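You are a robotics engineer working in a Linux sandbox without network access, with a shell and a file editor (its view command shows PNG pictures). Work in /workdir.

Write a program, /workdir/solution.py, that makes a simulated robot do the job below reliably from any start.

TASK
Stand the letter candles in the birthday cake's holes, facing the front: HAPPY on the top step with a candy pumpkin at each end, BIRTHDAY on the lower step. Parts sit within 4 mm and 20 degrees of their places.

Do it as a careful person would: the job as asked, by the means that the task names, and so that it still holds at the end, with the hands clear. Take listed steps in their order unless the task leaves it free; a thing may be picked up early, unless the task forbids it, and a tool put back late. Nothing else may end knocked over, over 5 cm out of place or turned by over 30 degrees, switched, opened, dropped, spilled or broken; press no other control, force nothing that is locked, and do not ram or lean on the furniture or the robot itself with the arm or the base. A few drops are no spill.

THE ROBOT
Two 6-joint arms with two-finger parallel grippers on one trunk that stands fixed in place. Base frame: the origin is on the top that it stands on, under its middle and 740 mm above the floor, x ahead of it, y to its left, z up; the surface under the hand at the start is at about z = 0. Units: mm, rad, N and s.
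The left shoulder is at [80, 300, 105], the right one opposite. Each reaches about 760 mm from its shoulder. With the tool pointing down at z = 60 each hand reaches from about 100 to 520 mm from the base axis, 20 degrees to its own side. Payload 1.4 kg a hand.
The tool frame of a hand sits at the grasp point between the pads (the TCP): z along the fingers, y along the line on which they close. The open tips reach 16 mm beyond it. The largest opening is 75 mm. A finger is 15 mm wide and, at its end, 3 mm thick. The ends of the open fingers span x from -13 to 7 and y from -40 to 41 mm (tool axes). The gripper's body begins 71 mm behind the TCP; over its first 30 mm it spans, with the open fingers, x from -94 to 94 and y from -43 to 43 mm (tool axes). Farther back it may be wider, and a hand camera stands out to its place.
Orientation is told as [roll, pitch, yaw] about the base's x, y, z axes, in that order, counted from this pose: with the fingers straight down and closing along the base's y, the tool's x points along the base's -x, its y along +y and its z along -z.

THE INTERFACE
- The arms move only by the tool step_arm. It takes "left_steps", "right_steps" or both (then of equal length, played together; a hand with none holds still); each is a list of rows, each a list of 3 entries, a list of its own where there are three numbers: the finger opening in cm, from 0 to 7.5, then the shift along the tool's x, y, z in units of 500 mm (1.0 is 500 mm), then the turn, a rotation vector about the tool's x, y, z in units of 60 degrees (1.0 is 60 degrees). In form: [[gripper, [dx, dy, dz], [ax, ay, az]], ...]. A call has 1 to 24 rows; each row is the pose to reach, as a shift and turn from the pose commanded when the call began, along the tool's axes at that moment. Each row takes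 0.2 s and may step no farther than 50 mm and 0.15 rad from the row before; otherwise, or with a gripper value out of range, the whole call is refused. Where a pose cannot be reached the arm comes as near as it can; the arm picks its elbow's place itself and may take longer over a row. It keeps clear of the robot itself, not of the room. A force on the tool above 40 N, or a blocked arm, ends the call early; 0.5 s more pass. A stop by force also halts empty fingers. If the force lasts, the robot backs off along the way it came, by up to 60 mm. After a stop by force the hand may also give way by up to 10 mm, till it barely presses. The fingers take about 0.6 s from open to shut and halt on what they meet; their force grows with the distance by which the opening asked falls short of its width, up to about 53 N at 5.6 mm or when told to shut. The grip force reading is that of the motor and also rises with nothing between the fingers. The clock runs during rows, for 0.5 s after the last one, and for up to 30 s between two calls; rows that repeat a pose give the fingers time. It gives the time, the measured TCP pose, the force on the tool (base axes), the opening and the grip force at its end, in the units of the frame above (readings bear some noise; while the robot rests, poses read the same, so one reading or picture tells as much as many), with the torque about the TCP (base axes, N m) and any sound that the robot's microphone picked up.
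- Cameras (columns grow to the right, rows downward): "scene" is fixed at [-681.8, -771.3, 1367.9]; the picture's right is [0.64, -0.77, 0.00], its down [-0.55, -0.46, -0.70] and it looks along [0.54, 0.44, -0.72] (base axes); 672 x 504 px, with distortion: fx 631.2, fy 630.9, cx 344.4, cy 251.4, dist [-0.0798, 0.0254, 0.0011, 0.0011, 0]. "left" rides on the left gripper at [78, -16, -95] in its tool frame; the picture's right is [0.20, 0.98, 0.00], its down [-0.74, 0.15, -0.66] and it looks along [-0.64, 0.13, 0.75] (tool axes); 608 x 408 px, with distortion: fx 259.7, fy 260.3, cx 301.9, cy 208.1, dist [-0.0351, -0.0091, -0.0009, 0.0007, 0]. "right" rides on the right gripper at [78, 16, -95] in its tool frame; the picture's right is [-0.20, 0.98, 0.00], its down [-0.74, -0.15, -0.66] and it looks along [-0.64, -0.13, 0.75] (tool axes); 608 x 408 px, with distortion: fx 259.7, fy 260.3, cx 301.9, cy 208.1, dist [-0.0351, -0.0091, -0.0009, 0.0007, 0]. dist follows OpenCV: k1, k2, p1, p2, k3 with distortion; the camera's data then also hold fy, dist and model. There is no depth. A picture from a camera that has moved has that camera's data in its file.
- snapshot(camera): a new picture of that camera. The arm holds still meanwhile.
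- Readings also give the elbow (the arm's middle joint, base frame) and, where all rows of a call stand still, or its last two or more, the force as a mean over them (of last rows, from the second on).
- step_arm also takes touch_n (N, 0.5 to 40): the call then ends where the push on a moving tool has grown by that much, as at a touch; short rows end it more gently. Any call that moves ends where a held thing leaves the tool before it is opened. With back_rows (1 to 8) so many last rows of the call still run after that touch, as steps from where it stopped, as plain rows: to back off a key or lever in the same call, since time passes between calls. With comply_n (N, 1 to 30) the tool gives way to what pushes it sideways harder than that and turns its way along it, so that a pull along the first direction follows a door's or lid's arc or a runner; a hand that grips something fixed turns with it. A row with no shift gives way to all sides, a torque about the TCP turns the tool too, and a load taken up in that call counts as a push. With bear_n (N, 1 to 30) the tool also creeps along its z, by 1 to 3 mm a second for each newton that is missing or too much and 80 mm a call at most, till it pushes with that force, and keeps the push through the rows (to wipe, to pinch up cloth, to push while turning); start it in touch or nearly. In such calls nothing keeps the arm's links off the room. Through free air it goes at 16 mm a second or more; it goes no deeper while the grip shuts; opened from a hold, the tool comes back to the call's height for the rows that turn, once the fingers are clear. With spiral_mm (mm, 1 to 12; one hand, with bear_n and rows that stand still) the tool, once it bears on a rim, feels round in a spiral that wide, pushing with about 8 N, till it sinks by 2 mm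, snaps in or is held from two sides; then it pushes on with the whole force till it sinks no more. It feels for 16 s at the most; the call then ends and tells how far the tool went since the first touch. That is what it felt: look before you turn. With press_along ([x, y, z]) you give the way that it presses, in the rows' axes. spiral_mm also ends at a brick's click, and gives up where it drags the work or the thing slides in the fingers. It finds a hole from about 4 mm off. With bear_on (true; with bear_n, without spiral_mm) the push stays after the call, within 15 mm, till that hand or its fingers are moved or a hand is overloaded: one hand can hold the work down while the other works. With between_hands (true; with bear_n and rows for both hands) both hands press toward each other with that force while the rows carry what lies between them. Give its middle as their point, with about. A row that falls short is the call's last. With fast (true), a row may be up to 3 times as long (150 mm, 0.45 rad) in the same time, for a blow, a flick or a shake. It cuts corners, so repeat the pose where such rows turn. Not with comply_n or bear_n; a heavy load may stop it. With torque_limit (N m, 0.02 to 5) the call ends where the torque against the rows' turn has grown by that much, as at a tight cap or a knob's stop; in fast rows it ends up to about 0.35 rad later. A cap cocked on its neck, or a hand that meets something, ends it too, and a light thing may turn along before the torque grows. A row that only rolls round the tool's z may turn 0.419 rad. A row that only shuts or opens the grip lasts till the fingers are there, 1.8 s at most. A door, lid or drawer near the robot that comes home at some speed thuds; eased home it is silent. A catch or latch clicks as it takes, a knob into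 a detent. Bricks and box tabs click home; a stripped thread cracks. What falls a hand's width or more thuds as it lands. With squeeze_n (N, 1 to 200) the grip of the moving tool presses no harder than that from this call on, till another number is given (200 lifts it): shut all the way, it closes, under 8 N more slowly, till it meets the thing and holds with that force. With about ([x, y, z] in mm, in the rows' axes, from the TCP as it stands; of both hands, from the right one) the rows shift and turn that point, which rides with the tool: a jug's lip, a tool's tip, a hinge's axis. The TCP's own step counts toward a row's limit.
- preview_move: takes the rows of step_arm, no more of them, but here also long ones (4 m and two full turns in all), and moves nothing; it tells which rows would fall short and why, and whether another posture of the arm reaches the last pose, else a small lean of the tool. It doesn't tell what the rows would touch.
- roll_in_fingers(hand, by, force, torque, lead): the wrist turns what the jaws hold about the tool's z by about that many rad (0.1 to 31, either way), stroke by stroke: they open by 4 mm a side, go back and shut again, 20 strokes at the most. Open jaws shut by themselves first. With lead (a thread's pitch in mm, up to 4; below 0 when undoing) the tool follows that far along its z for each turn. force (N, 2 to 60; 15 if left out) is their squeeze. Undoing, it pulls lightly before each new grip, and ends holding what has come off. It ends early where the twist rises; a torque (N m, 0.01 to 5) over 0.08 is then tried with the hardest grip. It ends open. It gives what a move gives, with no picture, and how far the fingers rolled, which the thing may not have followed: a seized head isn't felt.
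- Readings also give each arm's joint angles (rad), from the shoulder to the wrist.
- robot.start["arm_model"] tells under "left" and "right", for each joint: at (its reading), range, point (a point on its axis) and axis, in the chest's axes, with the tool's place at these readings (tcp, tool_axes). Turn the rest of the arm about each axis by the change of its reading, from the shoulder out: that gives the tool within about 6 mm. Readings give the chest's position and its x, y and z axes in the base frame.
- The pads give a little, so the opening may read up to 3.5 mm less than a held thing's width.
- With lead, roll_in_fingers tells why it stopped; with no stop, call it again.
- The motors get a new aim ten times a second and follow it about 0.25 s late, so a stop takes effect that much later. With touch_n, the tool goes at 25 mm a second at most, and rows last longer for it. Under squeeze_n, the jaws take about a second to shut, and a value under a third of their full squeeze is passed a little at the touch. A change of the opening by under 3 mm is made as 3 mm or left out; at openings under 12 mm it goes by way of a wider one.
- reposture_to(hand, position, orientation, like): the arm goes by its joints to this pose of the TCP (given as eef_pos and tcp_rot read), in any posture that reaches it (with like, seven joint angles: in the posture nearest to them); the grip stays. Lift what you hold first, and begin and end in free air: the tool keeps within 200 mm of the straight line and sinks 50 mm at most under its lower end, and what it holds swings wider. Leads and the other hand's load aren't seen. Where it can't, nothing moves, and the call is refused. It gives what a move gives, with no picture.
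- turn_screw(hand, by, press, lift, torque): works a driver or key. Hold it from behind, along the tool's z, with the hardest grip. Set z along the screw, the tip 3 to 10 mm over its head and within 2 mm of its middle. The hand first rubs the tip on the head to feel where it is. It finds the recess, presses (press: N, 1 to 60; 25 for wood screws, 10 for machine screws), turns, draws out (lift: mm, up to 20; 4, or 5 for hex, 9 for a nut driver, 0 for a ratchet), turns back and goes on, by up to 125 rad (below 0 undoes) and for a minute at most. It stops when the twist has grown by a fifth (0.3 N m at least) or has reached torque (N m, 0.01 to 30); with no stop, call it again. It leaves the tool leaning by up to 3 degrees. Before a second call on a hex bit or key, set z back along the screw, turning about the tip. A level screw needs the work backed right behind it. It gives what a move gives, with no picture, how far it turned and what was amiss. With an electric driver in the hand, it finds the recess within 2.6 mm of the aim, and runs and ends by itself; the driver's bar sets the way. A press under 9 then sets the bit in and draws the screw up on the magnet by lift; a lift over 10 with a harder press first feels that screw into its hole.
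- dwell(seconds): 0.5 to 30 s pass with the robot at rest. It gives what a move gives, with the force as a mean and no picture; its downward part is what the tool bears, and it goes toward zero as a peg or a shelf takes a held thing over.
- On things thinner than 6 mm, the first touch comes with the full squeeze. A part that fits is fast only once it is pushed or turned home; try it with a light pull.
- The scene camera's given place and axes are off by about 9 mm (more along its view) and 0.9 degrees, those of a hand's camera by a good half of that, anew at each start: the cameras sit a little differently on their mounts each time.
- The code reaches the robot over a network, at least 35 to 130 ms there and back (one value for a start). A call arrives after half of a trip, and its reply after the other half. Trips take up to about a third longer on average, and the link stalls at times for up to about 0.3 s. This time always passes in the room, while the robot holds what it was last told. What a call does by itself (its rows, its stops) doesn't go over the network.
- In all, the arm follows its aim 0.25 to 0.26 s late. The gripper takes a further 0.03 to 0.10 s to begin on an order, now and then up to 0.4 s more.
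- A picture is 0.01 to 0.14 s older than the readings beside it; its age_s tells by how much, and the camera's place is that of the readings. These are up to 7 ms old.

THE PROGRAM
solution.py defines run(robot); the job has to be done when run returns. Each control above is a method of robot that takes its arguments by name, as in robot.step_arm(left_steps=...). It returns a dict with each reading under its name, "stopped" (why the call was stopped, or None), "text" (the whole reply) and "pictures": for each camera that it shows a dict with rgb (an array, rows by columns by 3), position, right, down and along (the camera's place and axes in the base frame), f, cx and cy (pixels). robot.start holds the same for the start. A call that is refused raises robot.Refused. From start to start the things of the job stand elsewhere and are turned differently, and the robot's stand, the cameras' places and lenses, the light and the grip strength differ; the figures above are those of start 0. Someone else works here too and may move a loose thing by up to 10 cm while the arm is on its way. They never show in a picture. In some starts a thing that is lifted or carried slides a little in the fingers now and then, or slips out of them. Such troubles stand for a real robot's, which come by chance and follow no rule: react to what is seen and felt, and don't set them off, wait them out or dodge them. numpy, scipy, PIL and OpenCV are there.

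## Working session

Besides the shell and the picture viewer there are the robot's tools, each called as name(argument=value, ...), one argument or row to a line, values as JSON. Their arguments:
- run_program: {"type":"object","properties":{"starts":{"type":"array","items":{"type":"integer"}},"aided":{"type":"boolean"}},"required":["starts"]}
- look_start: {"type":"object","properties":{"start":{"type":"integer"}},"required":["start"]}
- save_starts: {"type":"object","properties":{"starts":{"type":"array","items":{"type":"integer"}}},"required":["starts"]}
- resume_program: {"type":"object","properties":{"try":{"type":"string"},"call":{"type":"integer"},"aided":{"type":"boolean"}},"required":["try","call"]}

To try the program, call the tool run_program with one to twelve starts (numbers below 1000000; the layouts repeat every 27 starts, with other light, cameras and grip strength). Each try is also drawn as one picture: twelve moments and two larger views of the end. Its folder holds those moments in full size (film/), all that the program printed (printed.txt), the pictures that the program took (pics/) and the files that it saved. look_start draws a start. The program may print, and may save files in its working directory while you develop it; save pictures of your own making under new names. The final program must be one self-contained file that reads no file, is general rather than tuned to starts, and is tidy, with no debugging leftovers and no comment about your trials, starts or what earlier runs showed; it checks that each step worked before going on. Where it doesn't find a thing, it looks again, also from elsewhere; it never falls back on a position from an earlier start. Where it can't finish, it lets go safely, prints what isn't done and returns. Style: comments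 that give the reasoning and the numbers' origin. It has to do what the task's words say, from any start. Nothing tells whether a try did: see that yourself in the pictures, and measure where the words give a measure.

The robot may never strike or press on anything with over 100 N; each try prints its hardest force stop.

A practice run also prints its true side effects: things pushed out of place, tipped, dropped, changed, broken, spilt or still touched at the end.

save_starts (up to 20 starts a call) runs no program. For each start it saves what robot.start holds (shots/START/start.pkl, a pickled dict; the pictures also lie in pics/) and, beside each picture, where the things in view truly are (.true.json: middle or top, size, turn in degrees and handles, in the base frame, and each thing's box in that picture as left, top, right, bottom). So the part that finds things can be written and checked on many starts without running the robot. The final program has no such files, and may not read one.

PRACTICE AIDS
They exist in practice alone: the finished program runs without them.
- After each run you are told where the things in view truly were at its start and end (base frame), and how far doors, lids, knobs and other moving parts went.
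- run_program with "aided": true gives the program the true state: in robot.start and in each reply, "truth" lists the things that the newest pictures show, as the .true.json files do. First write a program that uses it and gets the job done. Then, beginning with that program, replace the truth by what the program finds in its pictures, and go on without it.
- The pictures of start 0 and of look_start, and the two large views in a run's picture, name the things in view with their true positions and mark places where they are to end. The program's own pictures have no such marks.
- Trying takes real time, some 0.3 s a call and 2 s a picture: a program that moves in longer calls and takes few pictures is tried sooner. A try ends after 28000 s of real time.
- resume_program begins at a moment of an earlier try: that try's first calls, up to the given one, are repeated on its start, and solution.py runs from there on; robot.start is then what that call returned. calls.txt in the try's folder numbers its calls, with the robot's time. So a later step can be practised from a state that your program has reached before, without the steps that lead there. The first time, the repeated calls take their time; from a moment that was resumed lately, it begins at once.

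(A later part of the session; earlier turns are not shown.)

```bash
cd /workdir; cat src/90_job.py
```

```text
# --------------------------------------------------------------------------------------
# Going about and looking
# --------------------------------------------------------------------------------------

# Postures as the TCP's bearing (degrees, outward), radius and height, the lean and the roll.
# The first sweep shows the top in front of the robot; the second shows it from elsewhere.
SWEEPS = [[(35, 230, 220, 19, -100), (-5, 210, 220, 19, -60), (-35, 230, 220, 19, -10), (-58, 280, 220, 19, 35)],
          [(60, 260, 260, 30, -70), (15, 260, 260, 35, -10), (-20, 300, 260, 25, 20), (-45, 200, 260, 35, 0)]]


def travel(world, arm, q, shares=(1.0, 0.6, 0.2)):
    """Goes to a posture if there is a free way, with the widest berth to the robot that leaves one."""
    for share in shares:
        path = path_to(Room(world, limbs=arm.other.body(arm.other.true_angles()), share=share), arm, q)
        if path is not None:
            arm.follow(path)
            return True
    return False


def parking(arm):
    return posture(arm, *SWEEPS[0][0])


def park(world, arm):
    return np.abs(arm.true_angles() - parking(arm)).max() < 0.2 or travel(world, arm, parking(arm))


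def go(world, arm, q):
    """Goes to a posture with the other arm out of the way."""
    if not park(world, arm.other):
        park(world, arm)
        park(world, arm.other)
    if not (travel(world, arm, q, [1.0]) or park(world, arm) and travel(world, arm, q)):
        raise Trouble(f"the {arm.name} arm finds no free way")


def look(world, arm, at=None):
    view = arm.look()
    for thing in sorted(world.things, key=lambda thing: thing is not at):
        track(world, view, thing, insist=thing is at)
    DBG("look", view)
    return view


def sweep(world, stands):
    views = []
    for arm, stand in itertools.product(world.arms, stands):
        with contextlib.suppress(Trouble):
            go(world, arm, posture(arm, *stand))
            views.append(look(world, arm))
            discover(world, views[-1])
    return views


def views_of(world, thing, points):
    """Views of points on a thing, along the way that the letters on it face, each from a new place."""
    tried = []
    for _ in range(6):
        screens = [(other.pose, other.model.shape) for other in world.things]
        options = [(*option, arm) for arm in world.arms if not arm.held for option in itertools.islice(
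            lookouts(Room(world, limbs=arm.other.body(parking(arm.other))), arm,
                     apply(thing.pose, points), thing.pose[:3, 1], tried, screens), 1)]
        if not options:
            return
        _, q, eye, arm = max(options, key=lambda option: option[0])
        tried.append(eye)
        arm.opening = 0  # shut fingers hide less
        with contextlib.suppress(Trouble):
            go(world, arm, q)
            view = look(world, arm, thing)
            if thing in view.found:
                yield view


def find_parts(world, views):
    """Looks at the blocks and the cake, from up to three places each, till no part is missing."""
    tours = {thing: views_of(world, thing, thing.model.holes + 20 * UP) for thing in world.things[::-1]}
    for _ in range(3):
        for thing, tour in tours.items():
            if world.missing:
                views += itertools.islice(tour, 1)
                inspect(world, views, thing)
        for block in world.blocks:
            find_strays(world, views, block)
    DBG("survey", world)


def survey(world, robot):
    views = [View(arm, robot.start["pictures"][arm.name]) for arm in world.arms]
    for view in views:
        find_fingers(world, view)
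        discover(world, view)
    for arm in world.arms:
        arm.anchor()
        arm.opening = 0
        park(world, arm)
    for stands in SWEEPS:
        if world.missing or world.cake.place is None:
            views += sweep(world, stands)
            find_parts(world, views)
    if world.cake.place is None:
        raise Trouble("the cake was not found")


def overlook(world, arm, thing, tool):
    """Goes over a tool pose, above all that may stand on the thing, and looks."""
    top = stages(arm, tool, thing.model.height)[-1]
    # Drawn back toward the camera's side as far as it has risen, the hand keeps the thing in sight.
    back = tool[:3, 0] * (1, 1, 0) * min(top[2, 3] - tool[2, 3], 90) / np.linalg.norm(tool[:2, 0])
    room = Room(world)
    for share in (1, 0.6, 0.3, 0):
        T = pose(p=share * back) @ raised(tool, HOVER)
        if arm.spare(T) > 0.05 or share == 0:
            q = way_up(arm, arm.kin.angles(T), thing.model.height)[-1]
            if room.clearance_of(arm, q) > MARGIN - 1:
                break
    go(world, arm, q)
    return look(world, arm, thing)


def watch(world, arm, thing, seat, tried):
    """Brings the other hand's camera to where it sees the held part's face and spike over a seat."""
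    watcher, tool = arm.other, thing.pose @ seat @ inv(arm.held.local)
    watcher.opening = 0
    hover = raised(tool, SPIKE)
    postures = [arm.true_angles()] + [arm.kin.angles(T) for T in (tool, stages(arm, tool, thing.model.height)[-1])]
    room = Room(world, limbs=[solid for q in postures for solid in arm.body(q)])
    screens = [(other.pose, other.model.shape) for other in world.things] + arm.body(arm.kin.angles(hover))[:3]
    screens += [(part.pose, part.kind.bulk) for part in world.parts if part.on]
    points = apply(hover @ arm.held.local, [(0, 0, -21), (0, 0, -17), (0, 0, -10), (-11, 0, 2), (11, 0, 2)])
    for _, q, eye in itertools.islice(lookouts(room, watcher, points, tool[:3, 1], tried, screens), 12):
        if travel(world, watcher, q, [1.0]):
            tried.append(eye)
            DBG("watch", np.linalg.norm(eye - points[0]), eye)
            if thing in look(world, watcher, thing).found:
                return True
    return False


# --------------------------------------------------------------------------------------
# The job
# --------------------------------------------------------------------------------------

def seen_pose(view, thing):
    """A thing's pose for the next short move: as this view shows it, with the arm's error in it."""
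    return view.camera @ view.pose_of(thing)


def squared(local, grasp):
    """The pads centre a part between them and turn it flat to them: its pose in the tool then."""
    across = local[:3, :3] @ grasp[:3, 1]
    return pose(rot(np.cross(across, (0, 1, 0))) @ local[:3, :3], local[:3, 3] * (1, 0, 1))


def take(world, part, arm, grasp):
    kind, thing, planned = part.kind, part.on, part.pose
    height, pads = thing.model.height, apply(inv(grasp), kind.middle)

    def located(view):
        if not confirm(world, view, part):
            world.parts.remove(part)
            raise Trouble(f"the {kind.name} does not show where it stood")
        if apart(part.pose, planned) > 15 or grip_cost(Room(world, part), arm, kind, part.pose @ grasp) == math.inf:
            raise Trouble(f"the {kind.name} stands otherwise than planned")
        return seen_pose(view, thing) @ part.local

    arm.opening = open_for(kind)
    place = located(overlook(world, arm, thing, planned @ grasp))
    # A second look, with the fingers' ends just over the part, tells that nothing was moved meanwhile.
    for T in stages(arm, raised(place @ grasp, HOVER), height)[::-1][:-1] + [raised(place @ grasp, HOVER)]:
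        arm.steer(T, pads, 2.0, tries=2)
    place = located(look(world, arm, thing))
    tool = place @ grasp
    for T in stages(arm, tool, height)[3::-1]:
        arm.steer(T, pads, 2.0, tries=2)
    miss = arm.steer(tool, pads, 0.8)
    arm.fingers(0)
    local = inv(arm.tool()) @ place
    DBG("closed", arm, miss, local)
    if not arm.grips(kind):
        arm.fingers(open_for(kind))
        raise Trouble(f"the fingers did not close on the {kind.name}")
    part.on, part.local, arm.held = None, squared(local, grasp), part
    arm.hold = Hold(part)
    for T in stages(arm, tool, height):
        arm.steer(T, pads, 2.0, tries=2)


def line_up(world, arm, thing, seat):
    """Brings the held part's spike into a hole's mouth in steps, and checks its tip from both hands
    after each, as the icing must not be pricked. Gives the tool's pose with the part in its seat."""
    part, planned = arm.held, thing.pose @ seat @ inv(arm.held.local)
    depth, tried = SPIKE - thing.model.seat, []
    base = seen_pose(overlook(world, arm, thing, planned), thing)

    def aim():
        if apart(thing.pose @ seat @ inv(part.local), planned) > 15:
            raise Trouble(f"the {thing.model.name} has been moved, or the {part.kind.name} has slid")
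        return base @ seat @ inv(part.local)

    aim()
    if not watch(world, arm, thing, seat, tried):
        raise Trouble(f"the {arm.other.name} hand finds no place to watch from")
    for T in stages(arm, raised(aim(), depth + 12), thing.model.height)[::-1][:-2]:
        arm.steer(T, apply(part.local, TIP), 2.0, tries=2)
    gap = 12  # from the tip down to the hole's rim
    for count in range(12):
        for height in [2] * (gap < 0) + [gap]:  # friction swerves the tool most as it sets off
            left = arm.steer(raised(aim(), depth + height), apply(part.local, TIP), MOUTH / 4)
        own, side = look(world, arm, thing), look(world, arm.other, thing)
        if thing not in side.found:
            raise Trouble(f"the {thing.model.name} is out of sight")
        DBG("pair", world, own, side, part, thing, seat)
        base, doubt = sight(world, own, side, thing)
        miss = np.linalg.norm(apply(inv(base @ seat) @ arm.tool() @ part.local, TIP)[:2])
        DBG("down", gap, left, apply(inv(base @ seat) @ arm.tool() @ part.local, TIP) + (0, 0, thing.model.seat), doubt, arm.force)
        if gap < 0 and miss < 0.85 * MOUTH:
            return aim()
        if gap == 5 and doubt > 1.4 and len(tried) < 3 and watch(world, arm, thing, seat, tried):
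            continue
        gap = -2 if gap == 5 and miss < (0.45 + 0.02 * count) * MOUTH else 5
    raise Trouble(f"the {part.kind.name} could not be lined up with its hole")


def put(world, arm, thing, seat):
    part = arm.held
    tool, tip = line_up(world, arm, thing, seat), apply(part.local, TIP)
    for height in (9, 5, 2):  # it drops the last 2 mm, so that the hand never presses on the cake
        arm.steer(raised(tool, height), tip, 2, tries=1)
    part.on, part.local, arm.held = thing, seat, None
    arm.fingers(open_for(part.kind))
    for T in stages(arm, tool, thing.model.height)[1:]:
        arm.steer(T, tip, 3.0, tries=1)
    views = itertools.chain([look(world, arm.other, thing)],
                            itertools.islice(views_of(world, thing, apply(seat, box((-8, 8), (0,), (5, 30)))), 2))
    if not any(confirm(world, view, part, 3 * DEG) for view in views):
        world.parts.remove(part)
        raise Trouble(f"the {part.kind.name} does not show in its hole")


def recover(world, known):
    """After a trouble: both arms go up and away, and what has been lost sight of is looked for."""
    for arm in world.arms:
        if arm.held and not arm.grips(arm.held.kind):
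            world.parts.remove(arm.held)
            arm.held = None
    withdraw(world)
    if len(world.parts) < known:
        find_parts(world, [])


def withdraw(world):
    for arm in sorted(world.arms, key=lambda arm: lowest(arm, arm.true_angles())) * 2:
        with contextlib.suppress(Trouble):
            park(world, arm)


def carry_out(world, part, arm, grasp, thing, seat):
    known, source, aim = len(world.parts), part.on, None
    try:
        if not arm.held:
            aim = part.pose @ grasp
            take(world, part, arm, grasp)
        aim = thing.pose @ seat @ grasp
        put(world, arm, thing, seat)
    except Trouble as trouble:
        print(f"Trying again: {trouble}")
        world.failed.append(aim)
        world.slips[source, part.kind] += arm.held is part and not arm.grips(part.kind)
        recover(world, known)


def fill(world, hole):
    for _ in range(8):
        move = not filled(world, hole) and choose_move(world, hole)
        if not move:
            break
        carry_out(world, *move)
    for arm in world.arms * 3:  # a part that can't get to its hole goes into any free one
        cost, move = next_move(world, arm.held, None) if arm.held else (math.inf, None)
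        if cost < math.inf:
            carry_out(world, arm.held, *move)


def check(world):
    """Looks at the cake from the front till each part on it has shown in its place."""
    unseen = [part for part in world.parts if part.on is world.cake]
    for view in itertools.islice(views_of(world, world.cake, Cake.holes + 20 * UP), 4):
        unseen = [part for part in unseen if not confirm(world, view, part, 3 * DEG)]
        if not unseen:
            return
    world.parts = [part for part in world.parts if part not in unseen]


def run(robot):
    world = World([Arm(robot, name) for name in ("left", "right")])
    try:
        survey(world, robot)
        for _ in range(2):
            for hole in ORDER:
                fill(world, hole)
            check(world)
            find_parts(world, [])
            if all(filled(world, hole) for hole in ORDER):
                break
    except Trouble as trouble:
        print(f"Stopped: {trouble}")
    withdraw(world)
    undone = [f"{WANTED[hole]} ({'top' if hole < 7 else 'lower'} step)" for hole in ORDER if not filled(world, hole)]
    print("Not done: " + ", ".join(undone) if undone else "All 15 parts stand in their holes.")
```

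```bash
cd /workdir; cat src/77_parts.py src/60_arm.py
```

```text
# --------------------------------------------------------------------------------------
# Finding the candles and the pumpkins
# --------------------------------------------------------------------------------------

def patch(image, corner, size):
    return sample(image, corner + np.indices(size[::-1]).transpose(1, 2, 0)[..., ::-1])


def resemblance(view, kind, T, reach):
    """How well a part at the pose T, give or take reach pixels, covers the pixels of its colour
    and no others (0 to 1), and the ray to its middle where it does so best."""
    shape, colour = kind.pieces[0]
    uv = view.px(apply(T, np.concatenate(shape.solids)))
    corner = np.floor(uv.min(axis=0)).astype(int) - 3
    size = np.ceil(uv.max(axis=0)).astype(int) + 4 - corner
    drawn = cv2.GaussianBlur(view.silhouette(T, shape, corner, size), (0, 0), 0.6)
    seen = patch(view.features[colour], corner - reach, size + 2 * reach)
    both = 2 * cv2.matchTemplate(seen, drawn, cv2.TM_CCORR)
    _, score, _, shift = cv2.minMaxLoc(both / (both + cv2.matchTemplate(seen, drawn, cv2.TM_SQDIFF) + 1e-6))
    return score, view.rays([view.px(apply(T, kind.middle)) + shift - reach])[0]


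def onto_level(T, ray, height):
    """Where a ray from the camera meets a level of a thing at the pose T, in the thing's frame."""
    back = inv(T)
    way = back[:3, :3] @ ray
    return back[:3, 3] + way * (height - back[2, 3]) / way[2]


def in_sight(world, view, P, but=None):
    return view.shows(P) & ~hidden(CAMERA, P, covers(world, view, but))


YAWS = np.arange(24) * 15 * DEG


def recognise(world, views, thing, spot, names):
    """Which of the named parts stands about a spot on a thing: (kind, its foot's place, the
    evidence for each yaw), or None."""
    corners = spot + box((-8, 8), (-8, 8), (5, 30))
    views = [view for view in views if thing in view.found
             and in_sight(world, view, apply(view.pose_of(thing), corners)).all()]
    views = sorted(views, key=lambda view: np.linalg.norm(apply(view.pose_of(thing), spot)))[:4]
    best, most = None, 0.0
    for kind in map(KINDS.get, names):
        evidence, places, top = np.zeros(len(YAWS)), [], 0.0
        for view in views:
            T = view.pose_of(thing)
            middle = apply(T, spot + kind.middle)
            scale = view.focal[0] / middle[2]  # pixels to the millimetre
            reach = round(16 * scale)  # a part may stand beside its hole
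            around = patch(view.features[kind.pieces[0][1]], view.px(middle) - 2 * reach, np.array([4 * reach] * 2))
            if around.sum() < 120 * scale ** 2:  # the thinnest letter covers twice that many square mm
                continue
            yaws = YAWS[:1 if kind is Pumpkin else 12 if kind.symmetric else 24]
            scores, rays = zip(*[resemblance(view, kind, T @ pose(rot([0, 0, yaw]), spot), reach) for yaw in yaws])
            foot = onto_level(T, rays[np.argmax(scores)], spot[2] + kind.middle[2]) - kind.middle
            if max(scores) > 0.7 and np.linalg.norm(foot - spot) < 20 and world.is_free(thing, foot):
                evidence += scale * np.maximum(np.resize(scores, len(YAWS)) - 0.5, 0)
                top = max(top, *scores)
                places.append(foot)
        if top > 0.78 and evidence.max() > most:
            best, most = (kind, np.median(places, axis=0), evidence), evidence.max()
    return best


def likeliest_yaw(evidence, front=0.0):
    k = (evidence * (1 + 0.02 * np.sign(np.cos(YAWS - front)))).argmax()
    before, top, after = evidence[[k - 1, k, (k + 1) % len(YAWS)]]
    return YAWS[k] + 7.5 * DEG * np.clip((before - after) / (before - 2 * top + after - 1e-9), -1, 1)


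def inspect(world, views, thing):
    """Adds the missing parts that stand in a thing's holes."""
    found = [(hole, recognise(world, views, thing, thing.seat(hole)[:3, 3], world.missing))
             for hole in world.free_holes(thing)]
    found = [(hole, *result) for hole, result in found if result]
    # Letters on one block mostly face one way. That settles those that look alike from both sides.
    common = sum((evidence - np.roll(evidence, 12) for _, _, _, evidence in found), np.zeros(len(YAWS)))
    for hole, kind, foot, evidence in sorted(found, key=lambda result: -result[3].max()):
        if kind.name in world.missing:
            seat = thing.seat(hole, likeliest_yaw(evidence, np.angle(common @ np.exp(1j * YAWS))))
            beside = np.linalg.norm(foot - seat[:3, 3]) > 6
            world.parts.append(Part(kind, thing, pose(seat[:3, :3], foot) if beside else seat))
    thing.inspected = True


def find_strays(world, views, block):
    """Adds the missing parts that stand anywhere else on a block."""
    for spot in box(range(-105, 106, 21), range(-63, 64, 21), [Block.holes[0, 2]]):
        result = world.is_free(block, spot) and recognise(world, views, block, spot, world.missing)
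        if result:
            kind, foot, evidence = result
            world.parts.append(Part(kind, block, pose(rot([0, 0, likeliest_yaw(evidence)]), foot)))


def part_edges(view, T, pieces, others):
    """The edges that show of a part at the pose T. pieces are its (shape, colour)."""
    eye, groups = inv(T)[:3, 3], []
    for shape, colour in pieces:
        group = shape.creases(eye) if shape is FOOT else shape.outline(eye, 2 * np.linalg.norm(eye) / view.focal[0])
        own = [(T, other) for other, _ in pieces if other is not shape]
        P = apply(T, group[0])
        groups.append(select(group + (colour,), ~hidden(CAMERA, P, others, 0.3) & ~hidden(CAMERA, P, own, -0.1)))
    return groups


def confirm(world, view, part, turn=8 * DEG):
    """Checks that a standing part is where it is thought to be, and refines its pose.
    turn is how far its yaw may be off."""
    kind, T, others = part.kind, view.pose_of(part.on), covers(world, view, part)
    play = 1.0 if part.hole is not None and part.on in view.found else 4.0
    spread = spread_of(play, play, 1.5, 1.5 * DEG, 1.5 * DEG, 1e-4 if kind is Pumpkin else turn)
    fit, *mirrored = (Fit(view, T @ part.local @ upright(0, 0, yaw), spread,
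                          lambda guess: part_edges(view, guess, kind.pieces, others))
                      for yaw in [0] + [math.pi] * (not kind.symmetric))
    if mirrored and mirrored[0].merit > fit.merit + 30:  # seen edge on, both match about as well
        fit = mirrored[0]
    DBG("confirm", view, part, fit)
    # Yellow and brown make weak edges against the wood, but still fill their outline.
    if fit.met < 12 or fit.share < 0.55 and (fit.share < 0.35 or resemblance(view, kind, fit.T, 2)[0] < 0.75):
        return False
    part.local = inv(T) @ fit.T
    return True


def bell(offsets, spread):
    """The normal density, up to a factor, of offsets (... x n) with the covariance spread."""
    return np.exp(-0.5 * np.sum(offsets @ np.linalg.inv(spread) * offsets, axis=-1))


PADS = np.array([0.0, 0.0, 10.0])  # their middle, in the tool frame
STEPS = np.arange(-12, 12.1, 0.5)
GRID = np.stack(np.meshgrid(STEPS, STEPS), -1).astype(np.float32)  # mm


class Hold:
    """The odds for how a part sits in the fingers. The flat pads let it turn about their middle and
    shift between them, and nothing else. The hand's own camera sees it edge on, which leaves
    the turn open; the other hand's camera sees its face, but small. Together they settle it."""

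    TURNS = np.arange(-33, 33.1, 1.5) * DEG

    def __init__(self, part):
        self.part, self.taken = part, part.local
        self.odds = self.around(2 * DEG, 2.0)  # how well a part's pose is known when it is taken

    def around(self, turn, shift):
        odds = bell(self.TURNS[:, None], spread_of(turn))[:, None, None] * bell(GRID, spread_of(shift, shift))
        return odds / odds.sum()

    def local(self, turn, x=0.0, z=0.0):
        return pose(rot([0, turn, 0]), PADS + (x, 0, z)) @ pose(p=-PADS) @ self.taken

    def matches(self, world, view, tool):
        """For each turn and each shift of GRID across the line of sight, how many pixels of the
        part's edges lie on edges of the picture. Also the shift that a move of the tool makes."""
        kind, foot = self.part.kind, self.taken[:3, 3]
        pieces = kind.pieces + [(pale, None) for pale in kind.pale]
        others = covers(world, view, self.part) + [(tool, gripper(round(kind.thickness)))]
        scale = view.focal[0] / apply(tool, foot)[2]
        edges = {colour: -2.5 * np.dstack(np.gradient(view.features[colour])[::-1]) if colour else view.grain
                 for _, colour in pieces}  # each is 1 on a sharp edge
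        table = np.zeros(self.odds.shape)
        for turn, scores in zip(self.TURNS, table):
            T = tool @ self.local(turn)
            for P, along, outward, colour in part_edges(view, T, pieces, others):
                if len(P):
                    uv, J, across = view.normals(T, P, along, outward)
                    length = np.minimum(np.linalg.norm(np.einsum("nij,nj->ni", J[..., :3], along), axis=1), 1.5)
                    if not colour:
                        across = np.c_[across[:, 0] ** 2 - across[:, 1] ** 2, 2 * across.prod(axis=1)]
                    seen = sample(edges[colour], uv[:, None] + scale * GRID.reshape(-1, 2))
                    # An edge that isn't there counts a fifth against.
                    scores += (np.einsum("nsk,nk->s", seen, length[:, None] * across) - 0.2 * length.sum()).reshape(scores.shape)
        return table, view.motion(tool, foot[None])[1][0, :, :3] / scale

    def weigh(self, table, J, spread):
        """Takes in a view's table of matches, given the covariance of the tool's place in that view."""
        kernel = bell(GRID, J @ spread @ J.T + spread_of(0.3, 0.3))
        at = (GRID @ J[:, [0, 2]].T - STEPS[0]) * 2
        likelihood = np.exp(table - table.max())
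        for odds, layer in zip(self.odds, likelihood):
            odds *= np.maximum(sample(cv2.filter2D(layer, -1, kernel), at), 0) + 1e-7
        self.odds /= self.odds.sum()

    def update(self, world, own, side, tool, spread):
        """Takes in a view from each hand. tool is the tool's pose in the second, spread the covariance
        of its place. Sets the part's pose in the fingers, and gives how far the tool is truly off
        that place (in its own axes), and how far the spike's tip may be from where it seems."""
        self.odds = 0.97 * self.odds + 0.03 * self.around(20 * DEG, 3.5)  # it may have slid meanwhile
        # Points along an edge err together, so each counts for less than one unit of log odds.
        table, J = self.matches(world, own, inv(own.arm.mount))
        self.weigh(table / 2, J, spread_of(0.5, 0.5, 0.5))
        table, J = self.matches(world, side, tool)
        table /= 1.2
        self.weigh(table, J, spread)

        turns = self.odds.sum(axis=(1, 2))
        near = np.abs(self.TURNS - self.TURNS[ndimage.uniform_filter1d(turns, 3).argmax()]) < 5 * DEG
        turn = np.average(self.TURNS[near], weights=turns[near])
        shift = np.average(GRID.reshape(-1, 2), axis=0, weights=self.odds[near].sum(axis=0).ravel())
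        self.part.local = self.local(turn, *shift)
        left, seen = GRID - J[:, [0, 2]] @ shift, J @ spread @ J.T + spread_of(0.3, 0.3)
        layer = table[np.abs(self.TURNS - turn).argmin()]
        left = np.average(left.reshape(-1, 2), axis=0, weights=(np.exp(layer - layer.max()) * bell(left, seen)).ravel() + 1e-12)
        doubt = np.linalg.norm(self.part.kind.middle - TIP) / 2 * math.sqrt(turns @ (self.TURNS - turn) ** 2)
        DBG("hold", turn, shift, doubt, left)
        return spread @ J.T @ np.linalg.solve(seen, left), doubt


def sight(world, own, side, thing):
    """From a view of each hand: the thing's pose as the carrying arm has to take it for its next
    short move, and how far the spike's tip may be from where it seems."""
    guess, spread = world.expect(own, thing.place)
    # The watcher vouches that the thing stands in its place, so here even a few edges are of use.
    near, far = own.found.get(thing) or fit_thing(world, own, thing, guess, spread + LOOSE), side.found[thing]
    here, first = (near.T, near.spread) if near.share > 0.5 else (guess, spread + LOOSE)
    tool = inv(own.arm.mount @ here)  # in the thing's frame
    lever = adjoint(inv(tool @ pose(p=own.arm.hold.taken[:3, 3])))[:3]
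    spread = lever @ (first + far.spread) @ lever.T + np.eye(3)  # and 1 mm for the camera's mount
    off, doubt = own.arm.hold.update(world, own, side, far.T @ tool, spread)
    return own.camera @ inv(own.arm.mount) @ pose(p=-off) @ inv(tool), doubt


# --------------------------------------------------------------------------------------
# An arm: moving it, and what is known of its errors
# --------------------------------------------------------------------------------------

SQUEEZE = 20  # N: some hundred times a candle's weight
MOST_LEAD = np.repeat([10, 2.5 * DEG], 3)  # twice what friction holds back


class Trouble(Exception):
    """A step did not work, or something is not as the plan took it to be."""


class Arm:
    def __init__(self, robot, name):
        self.robot, self.name = robot, name
        self.kin = Kinematics(robot.start["arm_model"][name], np.array(robot.start["chest position"]))
        self.side = 1 if name == "left" else -1
        self.note(robot.start)
        self.given_mount = inv(self.read) @ Picture(robot.start["pictures"][name]).read
        self.errors = np.zeros(15)  # offsets of six joints and of the camera, and three joints' sag
        self.opening = self.width
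        self.aim = self.read  # the commanded pose
        self.lead = np.zeros(6)  # how far the command runs ahead of where the tool is to be
        self.held = self.hold = None  # the part in its fingers, and how it sits there
        self.other = None  # the second arm
        self.casts = []

    def note(self, reply):
        self.read = read_pose(reply, self.name)
        self.width = reply[self.name + "_width"]
        self.joints = list(reply[self.name + "_joint angles"])
        self.force = np.array(reply[self.name + "_force"])

    @property
    def mount(self):
        return self.given_mount @ nudge(self.errors[6:12])

    @staticmethod
    def loads(q):
        """The weight's lever on the shoulder, the elbow and the wrist's bend, each about 1."""
        upper, fore, hand = np.sin(np.cumsum(q[1:4]))
        return np.array([upper + 0.7 * fore - 0.3 * hand, fore - 0.5 * hand, -hand])

    def offsets(self, q):
        return self.errors[:6] + np.r_[0, self.errors[12:] * self.loads(q), 0, 0]

    def true_angles(self):
        q = self.kin.angles(self.read)
        return q + self.offsets(q)

    def tool(self):
        return self.kin.tool(self.true_angles())

    def as_read(self, q):
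        """The readings at which the joints truly stand at q."""
        return q - self.offsets(q - self.offsets(q))

    def spare(self, T):
        """The room that the joints have left at a tool pose; their ends go by their readings."""
        q = self.kin.angles(T)
        return -1.0 if q is None else self.kin.spare(q - self.offsets(q))

    def body(self, q):
        """The upper arm, the forearm, the hand and its load in a posture, as (pose, shape)."""
        tool, points, axes = self.kin.chain(q)
        solids = []
        for a, b in zip(points[1:3], points[2:4]):
            length = np.linalg.norm(b - a)
            along = (b - a) / length
            solids.append((pose(np.c_[np.cross(axes[1], along), axes[1], along], a), limb(round(length))))
        solids.append((tool, hand(round(self.opening), self.side)))
        return solids + [(tool @ part.local, CARRIED) for part in [self.held] if part]

    def send(self, poses, rest=0, **options):
        """Commands a row for each pose (more where they are far apart), and rest more that stand still."""
        poses = [T for A, B in zip([self.aim] + poses, poses) for T in steps(A, B, 45, 0.14)] + [poses[-1]] * rest
        for first in range(0, len(poses), 24):
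            shifts = [six(inv(self.aim) @ T) for T in poses[first:first + 24]]
            rows = [[min(self.opening / 10, 7.5), (x[:3] / 500).tolist(), (x[3:] / (60 * DEG)).tolist()]
                    for x in shifts]
            reply = self.robot.step_arm(**{self.name + "_steps": rows}, **options)
            self.note(reply)
            self.aim = end = self.aim @ nudge(shifts[-1])
            if reply["stopped"] or "out of reach" in reply["text"]:
                self.anchor()
                if reply["stopped"] or apart(self.read, end) > 12:  # friction alone leaves nearly that much
                    raise Trouble(f"the {self.name} arm was stopped: {reply['stopped'] or 'out of reach'}")
            if self.held and not self.grips(self.held.kind):
                raise Trouble(f"the {self.held.kind.name} has slipped out of the fingers")

    def grips(self, kind):
        return -4 < self.width - kind.thickness < 3  # the pads give a little

    def follow(self, path):
        """Goes along a finely spaced list of postures, in rows of up to 35 mm and 0.11 rad."""
        poses = [self.kin.tool(self.as_read(q)) for q in path]
        rows = [self.aim]
        for here, ahead in zip(poses, poses[1:]):
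            step = six(inv(rows[-1]) @ ahead)
            if np.linalg.norm(step[:3]) > 35 or np.linalg.norm(step[3:]) > 0.11:
                rows.append(here)
        self.lead = np.zeros(6)
        self.send(rows[1:] + poses[-1:], rest=2)

    def steer(self, goal, point, tolerance, tries=4):
        """Goes straight to a pose nearby. Friction leaves the tool some millimetres off, so a share
        of what is missing is added to the command until a point of the tool is within tolerance.
        Gives that point's miss in the base frame."""
        q = self.kin.angles(goal)
        if self.spare(goal) < -0.02:
            raise Trouble(f"the {self.name} arm can't reach")
        wanted = self.kin.tool(self.as_read(q)) @ pose(p=point)
        for _ in range(tries):
            command = pose(rot(self.lead[3:]) @ wanted[:3, :3], wanted[:3, 3] + self.lead[:3]) @ pose(p=-point)
            self.send(steps(self.aim, command, 12, 0.07), rest=1)
            got = self.read @ pose(p=point)
            miss = np.r_[wanted[:3, 3] - got[:3, 3], rotvec(wanted[:3, :3] @ got[:3, :3].T)]
            self.lead += miss * np.repeat([0.6, 0.4], 3)  # higher gains overshoot where a joint breaks loose
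            self.lead = np.clip(self.lead, -MOST_LEAD, MOST_LEAD)
            if np.linalg.norm(miss[:2]) < tolerance and abs(miss[2]) < tolerance + 1:
                break
        return miss[:3]

    def fingers(self, opening):
        self.opening = opening
        self.send([self.aim], rest=1, squeeze_n=SQUEEZE)

    def anchor(self):
        """Rows count from the commanded pose, which is never reported: this sets it anew."""
        R = self.read[:3, :3] @ DOWN
        turn = [math.atan2(R[2, 1], R[2, 2]), -math.asin(R[2, 0]), math.atan2(R[1, 0], R[0, 0])]
        self.aim, self.lead = self.read, np.zeros(6)
        with contextlib.suppress(self.robot.Refused):  # then the reading is the best guess
            self.note(self.robot.reposture_to(hand=self.name, position=self.read[:3, 3].tolist(),
                                              orientation=turn, like=self.joints))

    def look(self):
        return View(self, self.robot.snapshot(camera=self.name)["pictures"][self.name])


class View(Picture):
    """A picture from a hand, with the arm's posture and the things that were found in it."""

    def __init__(self, arm, data):
        super().__init__(data)
        self.arm, self.opening = arm, round(min(arm.width, 75))
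        self.angles = arm.kin.angles(self.read @ inv(arm.given_mount))
        self.other_arm = arm.other.body(arm.other.true_angles())
        self.found = {}
        arm.casts.append(self.cast)
        self.cast = np.median(arm.casts[:5], axis=0)  # in later, closer views the gripper mirrors the things

    @property
    def camera(self):
        return self.arm.kin.tool(self.angles + self.arm.offsets(self.angles)) @ self.arm.mount

    def pose_of(self, thing):
        return self.found[thing].T if thing in self.found else inv(self.camera) @ thing.pose

    def silhouette(self, T, shape, corner, size):
        """Draws a shape into the part of the picture with that corner and size."""
        mask = np.zeros(4 * size[::-1], np.float32)  # four times as fine, as OpenCV fills a little wide
        for solid in shape.solids:
            uv = np.round(4 * (self.px(apply(T, solid)) - corner) + 1.5).astype(np.int32)
            cv2.fillConvexPoly(mask, cv2.convexHull(uv), 1.0)
        return cv2.resize(mask, tuple(size), interpolation=cv2.INTER_AREA)
```

```bash
cd /workdir; cat src/10_geom.py src/20_solid.py src/30_picture.py
```

```text
import collections
import contextlib
import copy
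import functools
import itertools
import math

import cv2
import numpy as np
from scipy import ndimage
from scipy.spatial import ConvexHull

# --------------------------------------------------------------------------------------
# Poses: 4 x 4 matrices, mm and rad
# --------------------------------------------------------------------------------------

DOWN = np.diag([-1.0, 1.0, -1.0])  # tool axes at roll = pitch = yaw = 0
DEG = math.pi / 180


def rot(v):
    return cv2.Rodrigues(np.asarray(v, float))[0]


def rotvec(R):
    sine = 0.5 * np.array([R[2, 1] - R[1, 2], R[0, 2] - R[2, 0], R[1, 0] - R[0, 1]])
    if np.trace(R) > 2.99:  # OpenCV rounds very small turns to nothing
        return sine * (1 + sine @ sine / 6)
    return cv2.Rodrigues(np.ascontiguousarray(R))[0].ravel()


def pose(R=None, p=(0, 0, 0)):
    T = np.eye(4)
    if R is not None:
        T[:3, :3] = R
    T[:3, 3] = p
    return T


def upright(x, y, yaw, z=0.0):
    return pose(rot([0, 0, yaw]), (x, y, z))


def inv(T):
    return pose(T[:3, :3].T, -T[:3, :3].T @ T[:3, 3])


def apply(T, P):
    return np.asarray(P, float) @ T[:3, :3].T + T[:3, 3]


def nudge(x):
    """The small motion given as six numbers: shift, then rotation vector."""
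    return pose(rot(x[3:]), x[:3])


def six(T):
    return np.r_[T[:3, 3], rotvec(T[:3, :3])]


def apart(A, B):
    """How far two poses differ, with a degree counted as a millimetre."""
    return np.linalg.norm(six(inv(A) @ B) / np.repeat([1, DEG], 3))


def steps(A, B, mm, rad):
    """Poses from A on to B, in equal steps of at most mm and rad."""
    way = six(inv(A) @ B)
    count = math.ceil(max(np.linalg.norm(way[:3]) / mm, np.linalg.norm(way[3:]) / rad, 1))
    return [A @ nudge(way * (k + 1) / count) for k in range(count)]


def skew(v):
    return np.array([[0, -v[2], v[1]], [v[2], 0, -v[0]], [-v[1], v[0], 0]])


def adjoint(T):
    """Carries small motions (six numbers) from the frame T to its parent frame."""
    A = np.zeros((6, 6))
    A[:3, :3] = A[3:, 3:] = T[:3, :3]
    A[:3, 3:] = skew(T[:3, 3]) @ T[:3, :3]
    return A


def raised(T, dz):
    return pose(p=(0, 0, dz)) @ T


def yaw_of(T):
    return math.atan2(T[1, 0], T[0, 0])


def wrap(a):
    return (a + math.pi) % (2 * math.pi) - math.pi


def level(T):
    """The same place and yaw, standing on the table."""
    return upright(T[0, 3], T[1, 3], yaw_of(T))


def read_pose(reply, hand):
    roll, pitch, yaw = reply[hand + "_tcp_rot"]
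    R = rot([0, 0, yaw]) @ rot([0, pitch, 0]) @ rot([roll, 0, 0]) @ DOWN
    return pose(R, reply[hand + "_eef_pos"])


class Kinematics:
    """Closed form for the arm in arm_model: a turret, three parallel pitch joints, and a
    sideways and a rolling wrist joint whose axes meet in the point called the wrist."""

    def __init__(self, model, chest):
        used = [0, 1, 3, 4, 5, 6]  # the third of the seven listed joints is a dummy
        point = np.array(model["point"])[used] + chest
        axis = np.array(model["axis"])[used]
        self.base = point[0, :2]
        self.offset = np.linalg.norm(point[1, :2] - self.base)
        self.height = point[1, 2]
        self.upper = np.linalg.norm(point[2] - point[1])
        self.fore = np.linalg.norm(point[3] - point[2])
        wrist = point[5] + axis[5] * ((point[4] - point[5]) @ axis[5])
        self.drop = np.linalg.norm(wrist - point[3])
        u, _, vt = np.linalg.svd(np.array(model["tool_axes"]).T)
        tool = pose(u @ vt, np.array(model["tcp"]) + chest)
        self.wrist = apply(inv(tool), wrist) * [1, 0, 1]
        # The angles here count about +z, +y, +y, +y, +x, +z of the unturned arm; the
        # model's ranges are carried over to them.
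        here = self.angles(tool)
        sense = np.sign(np.sum(axis * self.chain(here)[2], axis=1))
        room = np.array(model["range"])[used] - np.array(model["at"])[used, None]
        self.low, self.high = np.sort(here[:, None] + sense[:, None] * room, axis=1).T

    def angles(self, T):
        """Joint angles for a tool pose, elbow up; None beyond the arm's length."""
        wrist = apply(T, self.wrist)
        dx, dy = wrist[:2] - self.base
        M = rot([0, 0, -math.atan2(dy, dx)]) @ T[:3, :3] @ DOWN
        return self.posture(wrist, math.atan2(M[0, 2], M[2, 2]),
                            -math.asin(max(-1, min(1, M[1, 2]))), math.atan2(M[1, 0], M[1, 1]))

    def posture(self, wrist, pitch, sideways, roll):
        dx, dy = wrist[:2] - self.base
        r = math.hypot(dx, dy) - self.offset + self.drop * math.sin(pitch)
        z = wrist[2] - self.height + self.drop * math.cos(pitch)
        c = (r * r + z * z - self.upper ** 2 - self.fore ** 2) / (2 * self.upper * self.fore)
        if abs(c) >= 1:
            return None
        elbow = math.acos(c)
        shoulder = math.atan2(r, z) - math.atan2(self.fore * math.sin(elbow), self.upper + self.fore * c)
        return np.array([math.atan2(dy, dx), shoulder, elbow, pitch - shoulder - elbow, sideways, roll])

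    def between(self, a, b, count):
        """Postures from a to b that take the wrist along a straight line."""
        ends = [np.r_[self.chain(q)[1][-1], q[1:4].sum(), q[4:]] for q in (a, b)]
        path = []
        for t in np.linspace(0, 1, count):
            x = (1 - t) * ends[0] + t * ends[1]
            q = self.posture(x[:3], *x[3:])
            path.append(np.clip((1 - t) * a + t * b if q is None else q,
                                np.minimum(self.low + 0.1, np.minimum(a, b)),
                                np.maximum(self.high - 0.1, np.maximum(a, b))))

    def chain(self, q):
        """The tool pose, and a point on each joint's axis with that axis."""
        turret = rot([0, 0, q[0]])
        out, side, up = turret.T
        pitch = q[1] + q[2] + q[3]
        base = np.r_[self.base, 0]
        shoulder = base + self.offset * out + self.height * up
        elbow = shoulder + self.upper * (math.sin(q[1]) * out + math.cos(q[1]) * up)
        bend = elbow + self.fore * (math.sin(q[1] + q[2]) * out + math.cos(q[1] + q[2]) * up)
        wrist = bend - self.drop * (math.sin(pitch) * out + math.cos(pitch) * up)
        R4 = turret @ rot([0, pitch, 0])
        R5 = R4 @ rot([q[4], 0, 0])
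        R = R5 @ rot([0, 0, q[5]]) @ DOWN
        return (pose(R, wrist - R @ self.wrist), np.array([base, shoulder, elbow, bend, wrist, wrist]),
                np.array([up, side, side, side, R4[:, 0], R5[:, 2]]))

    def tool(self, q):
        return self.chain(q)[0]

    def radius(self, q):
        """Of the wrist from the turret's axis. Near that axis the turret can't follow the tool."""
        upper, fore, hand = np.sin(np.cumsum(q[1:4]))
        return self.offset + self.upper * upper + self.fore * fore - self.drop * hand

    def spare(self, q):
        """How far the posture is from a joint's end, the stretched elbow or the turret's axis, in rad."""
        if q is None:
            return -1.0
        return min((q - self.low).min(), (self.high - q).min(), 0.4 * (q[2] - 0.25), (self.radius(q) - 50) / 300)


# --------------------------------------------------------------------------------------
# Convex solids: they give outlines to look for, hide things, and stand in the way
# --------------------------------------------------------------------------------------

class Shape:
    """A union of convex solids, each given by points that it spans. step is the spacing of
    the points on its edges."""

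    def __init__(self, solids, step):
        hulls = [ConvexHull(np.asarray(points, float)) for points in solids]
        self.solids = [hull.points[hull.vertices] for hull in hulls]
        planes = [np.unique(hull.equations.round(4), axis=0) for hull in hulls]
        most = max(map(len, planes))
        self.planes = np.array([np.resize(rows, (most, 4)) for rows in planes])
        edges = np.array([row for hull in hulls for row in self.edge_points(hull, step)])
        self.edges = edges[self.distance(edges[:, 0]) > -0.05]
        self.points = np.concatenate(self.solids + [self.edges[:, 0]])

    @staticmethod
    def edge_points(hull, step):
        """Gives: a point on an edge, the edge's direction, and the normals of its two faces."""
        for face, others in enumerate(hull.neighbors):
            for k, other in enumerate(others):
                first, second = hull.equations[[face, other], :3]
                if other > face and first @ second < 0.9999:
                    a, b = hull.points[np.delete(hull.simplices[face], k)]
                    length = np.linalg.norm(b - a)
                    count = max(1, round(length / step))
                    for i in range(count):
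                        yield a + (b - a) * (i + 0.5) / count, (b - a) / length, first, second

    def distance(self, P):
        """Distance of points from the shape: below 0 inside, a little short off its edges."""
        return (self.planes[..., :3] @ P.T + self.planes[..., 3:]).max(axis=1).min(axis=0)

    def crossed(self, eye, P, grow=0.0):
        """Which of the lines from eye to the points P pass through the shape."""
        start = (self.planes[..., :3] @ eye + self.planes[..., 3] - grow)[..., None]
        rate = self.planes[..., :3] @ (P - eye).T
        rate[np.abs(rate) < 1e-9] = 1e-9
        at = -start / rate
        enter = np.where(rate < 0, at, 0).max(axis=1)
        leave = np.where(rate > 0, at, 1).min(axis=1)
        return (np.maximum(enter, 0) < np.minimum(leave, 1)).any(axis=0)

    def creases(self, eye):
        """All edges that are turned toward eye: (points, along, outward)."""
        P, along, first, second = self.edges.transpose(1, 0, 2)
        shown = np.maximum(np.sum((eye - P) * first, axis=1), np.sum((eye - P) * second, axis=1)) > 0
        return P[shown], along[shown], (first + second)[shown]

    def outline(self, eye, clear):
        """The outline as seen from eye, where at least clear mm of background show beside it."""
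        P, along, first, second = self.edges.transpose(1, 0, 2)
        rim = np.sum((eye - P) * first, axis=1) * np.sum((eye - P) * second, axis=1) < 0
        P, along, outward = P[rim], along[rim], (first + second)[rim]
        across = np.cross(along, P - eye)
        across *= (np.sign(np.sum(across * outward, axis=1)) / np.linalg.norm(across, axis=1))[:, None]
        covered = np.zeros(len(P), bool)
        for offset in (0.1, clear):
            covered |= self.crossed(eye, eye + 3 * (P + offset * across - eye))
        return P[~covered], along[~covered], across[~covered]


def box(xs, ys, zs):
    return np.array([(x, y, z) for x in xs for y in ys for z in zs], float)


def circle(count):
    a = np.arange(count) * 2 * math.pi / count
    return np.c_[np.cos(a), np.sin(a), np.zeros(count)]


def turned(profile, count):
    """The solid with these (radius, height) round the z axis."""
    return np.concatenate([radius * circle(count) + (0, 0, z) for radius, z in profile])


def slab(half_x, y0, y1, radius, zs):
    """A box with rounded upright edges."""
    rim = radius * circle(8)
    centres = [(x, y, z) for x in (radius - half_x, half_x - radius) for y in (y0 + radius, y1 - radius) for z in zs]
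    return np.concatenate([rim + centre for centre in centres])


def border(half_x, y0, y1, radius, z, step):
    """Points round a level rectangle with rounded corners: (points, along, outward)."""
    points, outward = [], []
    centres = np.array([(half_x - radius, y1 - radius, z), (radius - half_x, y1 - radius, z),
                        (radius - half_x, y0 + radius, z), (half_x - radius, y0 + radius, z)])
    for k, centre in enumerate(centres):
        outward.append(circle(8)[2 * k + 1])
        points.append(centre + radius * outward[-1])
        side, run = circle(4)[(k + 1) % 4], centres[(k + 1) % 4] - centre
        count = round(np.linalg.norm(run) / step)
        outward += [side] * count
        points += [centre + radius * side + run * (i + 0.5) / count for i in range(count)]
    return np.array(points), np.cross((0, 0, 1), outward), np.array(outward)


def hidden(eye, P, things, grow=0.0):
    """Which points are hidden from eye by things, given as (pose, shape)."""
    out = np.zeros(len(P), bool)
    for T, thing in things:
        back = inv(T)
        out |= thing.crossed(apply(back, eye), apply(back, P), grow)
    return out


# --------------------------------------------------------------------------------------
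# Pictures, and fitting the pose of a known shape to their edges
# --------------------------------------------------------------------------------------

# Colours as log(red/green), log(blue/green) and log(green), the first two counted from
# the gripper's grey: their middle and their scatter, measured on the things themselves.
COLOURS = {
    "grey": ((0.00, 0.02, 5.1), (0.06, 0.06, 0.45)),
    "dark": ((0.00, 0.00, 3.6), (0.08, 0.08, 0.45)),
    "cream": ((0.02, -0.14, 5.3), (0.06, 0.06, 0.30)),
    "wood": ((0.21, -0.33, 4.85), (0.07, 0.07, 0.33)),
    "stripe": ((0.42, -0.50, 4.0), (0.08, 0.10, 0.30)),
    "gold": ((0.24, -0.82, 4.75), (0.09, 0.16, 0.35)),
    "orange": ((0.61, -1.05, 4.6), (0.12, 0.25, 0.38)),
    "yellow": ((0.25, -1.60, 4.9), (0.10, 0.40, 0.35)),
    "brown": ((0.36, -0.28, 4.15), (0.08, 0.09, 0.33)),
    "red": ((1.00, -0.22, 3.9), (0.20, 0.13, 0.38)),
    "pink": ((0.62, 0.31, 4.45), (0.13, 0.10, 0.38)),
    "purple": ((0.44, 0.67, 4.1), (0.12, 0.16, 0.38)),
    "blue": ((-0.38, 0.46, 4.4), (0.15, 0.12, 0.38)),
    "teal": ((-0.80, -0.02, 4.65), (0.25, 0.12, 0.38)),
    "green": ((-0.66, -0.61, 4.55), (0.22, 0.14, 0.42)),
}


def chroma(rgb):
    light = np.log(rgb + 8)  # the 8 keeps the grain of dark pixels from swinging the ratios
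    return np.stack([light[..., 0] - light[..., 1], light[..., 2] - light[..., 1], light[..., 1]], -1)


class Picture:
    def __init__(self, data):
        self.rgb = np.asarray(data["rgb"], np.float32)
        self.size = np.array(self.rgb.shape[1::-1])
        self.focal = np.array([data["f"], data["fy"]])
        self.centre = np.array([data["cx"], data["cy"]])
        self.dist = np.array(data["dist"], float)
        u, _, vt = np.linalg.svd(np.array([data["right"], data["down"], data["along"]]).T)
        self.read = pose(u @ vt, data["position"])  # where the robot takes the camera to be
        # The colour cast shows on the gripper's grey body, in the middle of the picture's lower edge.
        self.cast = np.median(chroma(self.rgb[-70:, 200:-200]), axis=(0, 1))[:2]

    def features(self):
        """For each colour, how likely each pixel is to be of it."""
        colour = chroma(cv2.GaussianBlur(self.rgb, (0, 0), 0.6))
        colour[..., :2] -= self.cast
        odds = {}
        for name, (middle, scatter) in COLOURS.items():
            off = cv2.transform(colour, np.c_[np.eye(3), -np.array(middle)] / np.array(scatter)[:, None])
            odds[name] = (1 + cv2.transform(off * off, np.ones((1, 3))) / 4) ** -3
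        total = sum(odds.values())
        features = {name: value / total for name, value in odds.items()}
        features["brown"] += features["stripe"]  # the T, in its shades, spans both
        features["timber"] = features["wood"] + features["brown"]  # wood, lit or shaded
        features["shade"] = -0.8 * colour[..., 2]
        features["ring"] = 0.8 * (colour[..., 0] - colour[..., 1] - colour[..., 2])
        return features

    def grain(self):
        """The direction of any edge, light to dark or dark to light, as the cosine and sine of twice
        its normal's angle. It fades off the edge's middle, and at steps as low as the noise (0.02)."""
        dy, dx = np.gradient(chroma(cv2.GaussianBlur(self.rgb, (0, 0), 0.7)) * np.float32((2, 2, 1)), axis=(0, 1))
        xx, yy, xy = ((a * b).sum(axis=-1) for a, b in ((dx, dx), (dy, dy), (dx, dy)))
        return np.dstack([xx - yy, 2 * xy]) / (ndimage.maximum_filter(xx + yy, 3)[..., None] + 0.02 ** 2)

    def normals(self, T, P, along, outward):
        """Of edge points: their pixels, their motion, and the way across each edge, outward."""
        uv, J = self.motion(T, P)
        across = np.einsum("nij,nj->ni", J[..., :3], along)[:, ::-1] * (1, -1)
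        sense = np.sign(np.einsum("ni,nij,nj->n", across, J[..., :3], outward))
        return uv, J, across * (sense / (np.linalg.norm(across, axis=1) + 1e-9))[:, None]

    def px(self, P):
        """Pixels of points given in the camera's frame."""
        xy = P[..., :2] / np.maximum(P[..., 2:], 1e-3)
        x, y = xy[..., 0], xy[..., 1]
        r = np.minimum(x * x + y * y, 3.0)  # the lens model folds back beyond the picture's corners
        k1, k2, p1, p2, k3 = self.dist
        gain = 1 + r * (k1 + r * (k2 + r * k3))
        bent = np.stack([x * gain + 2 * p1 * x * y + p2 * (r + 2 * x * x),
                         y * gain + 2 * p2 * x * y + p1 * (r + 2 * y * y)], -1)
        return bent * self.focal + self.centre

    def rays(self, uv):
        xy = (np.asarray(uv, float) - self.centre) / self.focal
        for _ in range(8):
            xy = xy + (uv - self.px(np.c_[xy, np.ones(len(xy))])) / self.focal
        return np.c_[xy, np.ones(len(xy))]

    def shows(self, P, margin=4):
        uv = self.px(P)
        return (P[..., 2] > 20) & np.all((uv > margin) & (uv < self.size - margin), axis=-1)

    def motion(self, T, P):
        """How the pixels of a thing's points P move with a small motion of the thing."""
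        uv = self.px(apply(T, P))
        shifts = np.stack([self.px(apply(T, P + 0.01 * e)) - uv for e in np.eye(3)], -1) / 0.01
        return uv, np.concatenate([shifts, np.cross(P[:, None], shifts)], -1)


def sample(image, uv):
    """The image at a table of pixels (rows x columns x 2)."""
    return cv2.remap(image, uv.astype(np.float32), None, cv2.INTER_LINEAR, borderMode=cv2.BORDER_REPLICATE)


def find_edges(picture, uv, across, feature, reach):
    """Looks from each pixel uv up to reach pixels along and against across for the place
    where the feature falls. Gives how far off that place is, and the height of the fall."""
    s = np.arange(-reach - 3, reach + 3.01, 0.5)
    line = uv[:, None] + s[:, None] * across[:, None]
    beside = across[:, None, ::-1] * (1, -1)
    colours, value = (sum(sample(image, line + k * beside) for k in (-1, 0, 1)) / 3
                      for image in (picture.rgb, picture.features[feature]))
    fall = -5 * ndimage.gaussian_filter1d(value, 2, axis=1, order=1)
    fall[:, :5] = fall[:, -5:] = -1
    i, k = np.arange(len(uv)), (fall * np.exp(-0.4 * (s / reach) ** 2)).argmax(axis=1)
    height = fall[i, k]
    # A feature is not linear in the light, so it would shift a blurred edge. The exact
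    # place is the steepest point of the mix between the colours on the two sides.
    contrast = colours[i, np.maximum(k - 5, 0)] - colours[i, np.minimum(k + 5, len(s) - 1)]
    fall = -ndimage.gaussian_filter1d(np.einsum("nsc,nc->ns", colours, contrast), 1.4, axis=1, order=1)
    near = np.abs(np.arange(len(s)) - k[:, None]) <= 3
    k = np.where(near, fall, -np.inf).argmax(axis=1).clip(1, len(s) - 2)
    before, top, after = fall[i, k - 1], fall[i, k], fall[i, k + 1]
    return s[k] + 0.25 * np.clip((before - after) / (before - 2 * top + after - 1e-9), -2, 2), height


class Fit:
    """The pose T of a thing in the camera's frame, from a guess with the covariance spread.

    edges(T) lists what shows at the pose T, in the thing's frame, as groups of: points on
    edges, their directions, the way out of the thing, and a feature that falls that way.
    info and pull are what the picture alone says: its cost is x'(info)x - 2(pull)'x for a
    small motion x of T. seen counts the edge points in view, met those found in place."""

    def __init__(self, picture, guess, spread, edges):
        self.T, self.info, self.pull = guess, np.zeros((6, 6)), np.zeros(6)
        self.seen = self.met = 0
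        self.prior, self.moved = np.linalg.inv(spread), np.zeros(6)
        reach, last_rounds = None, 2
        while last_rounds:
            groups = self.in_view(picture, edges)
            if not groups:
                self.seen = self.met = 0
                return
            J = np.concatenate([group[0] for group in groups])
            if reach is None:
                reach = np.clip(2.5 * np.sqrt(np.percentile(np.sum(J @ spread * J, axis=1), 80)), 3, 26)
            found = [find_edges(picture, *group[1:], reach) for group in groups]
            offset, height = (np.concatenate(column) for column in zip(*found))
            self.improve(guess, J, offset, np.clip(height / 0.2 - 0.5, 0, 1), reach / 5)
            last_rounds -= reach == 3
            reach = max(3, 0.6 * reach)

    def in_view(self, picture, edges):
        groups = []
        for P, along, outward, feature in edges(self.T):
            keep = picture.shows(apply(self.T, P))
            if keep.any():
                uv, J, across = picture.normals(self.T, P[keep], along[keep], outward[keep])
                groups.append((np.einsum("ni,nij->nj", across, J), uv, across, feature))
        return groups

    def improve(self, guess, J, offset, sure, tolerance):
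        """A robust least-squares step; the tolerance (pixels) narrows as it goes."""
        step = np.zeros(6)
        for slack in (4, 2, 1.5, 1, 1):
            weight = sure / (1 + ((offset - J @ step) / (slack * tolerance)) ** 2) ** 2 / tolerance ** 2
            self.info = J.T @ (J * weight[:, None])
            step = np.linalg.solve(self.info + self.prior, J.T @ (weight * offset) - self.prior @ self.moved)
        self.T = self.T @ nudge(step)
        self.moved = six(inv(guess) @ self.T)
        self.left = offset - J @ step
        self.pull = J.T @ (weight * self.left)
        self.hits = (sure > 0.3) & (np.abs(self.left) < 0.8)
        self.seen, self.met = len(offset), int(self.hits.sum())

    @property
    def share(self):
        return self.met / max(self.seen, 1)

    @property
    def merit(self):
        return 2 * self.met - self.seen

    @property
    def spread(self):
        return np.linalg.inv(self.info + self.prior)
```

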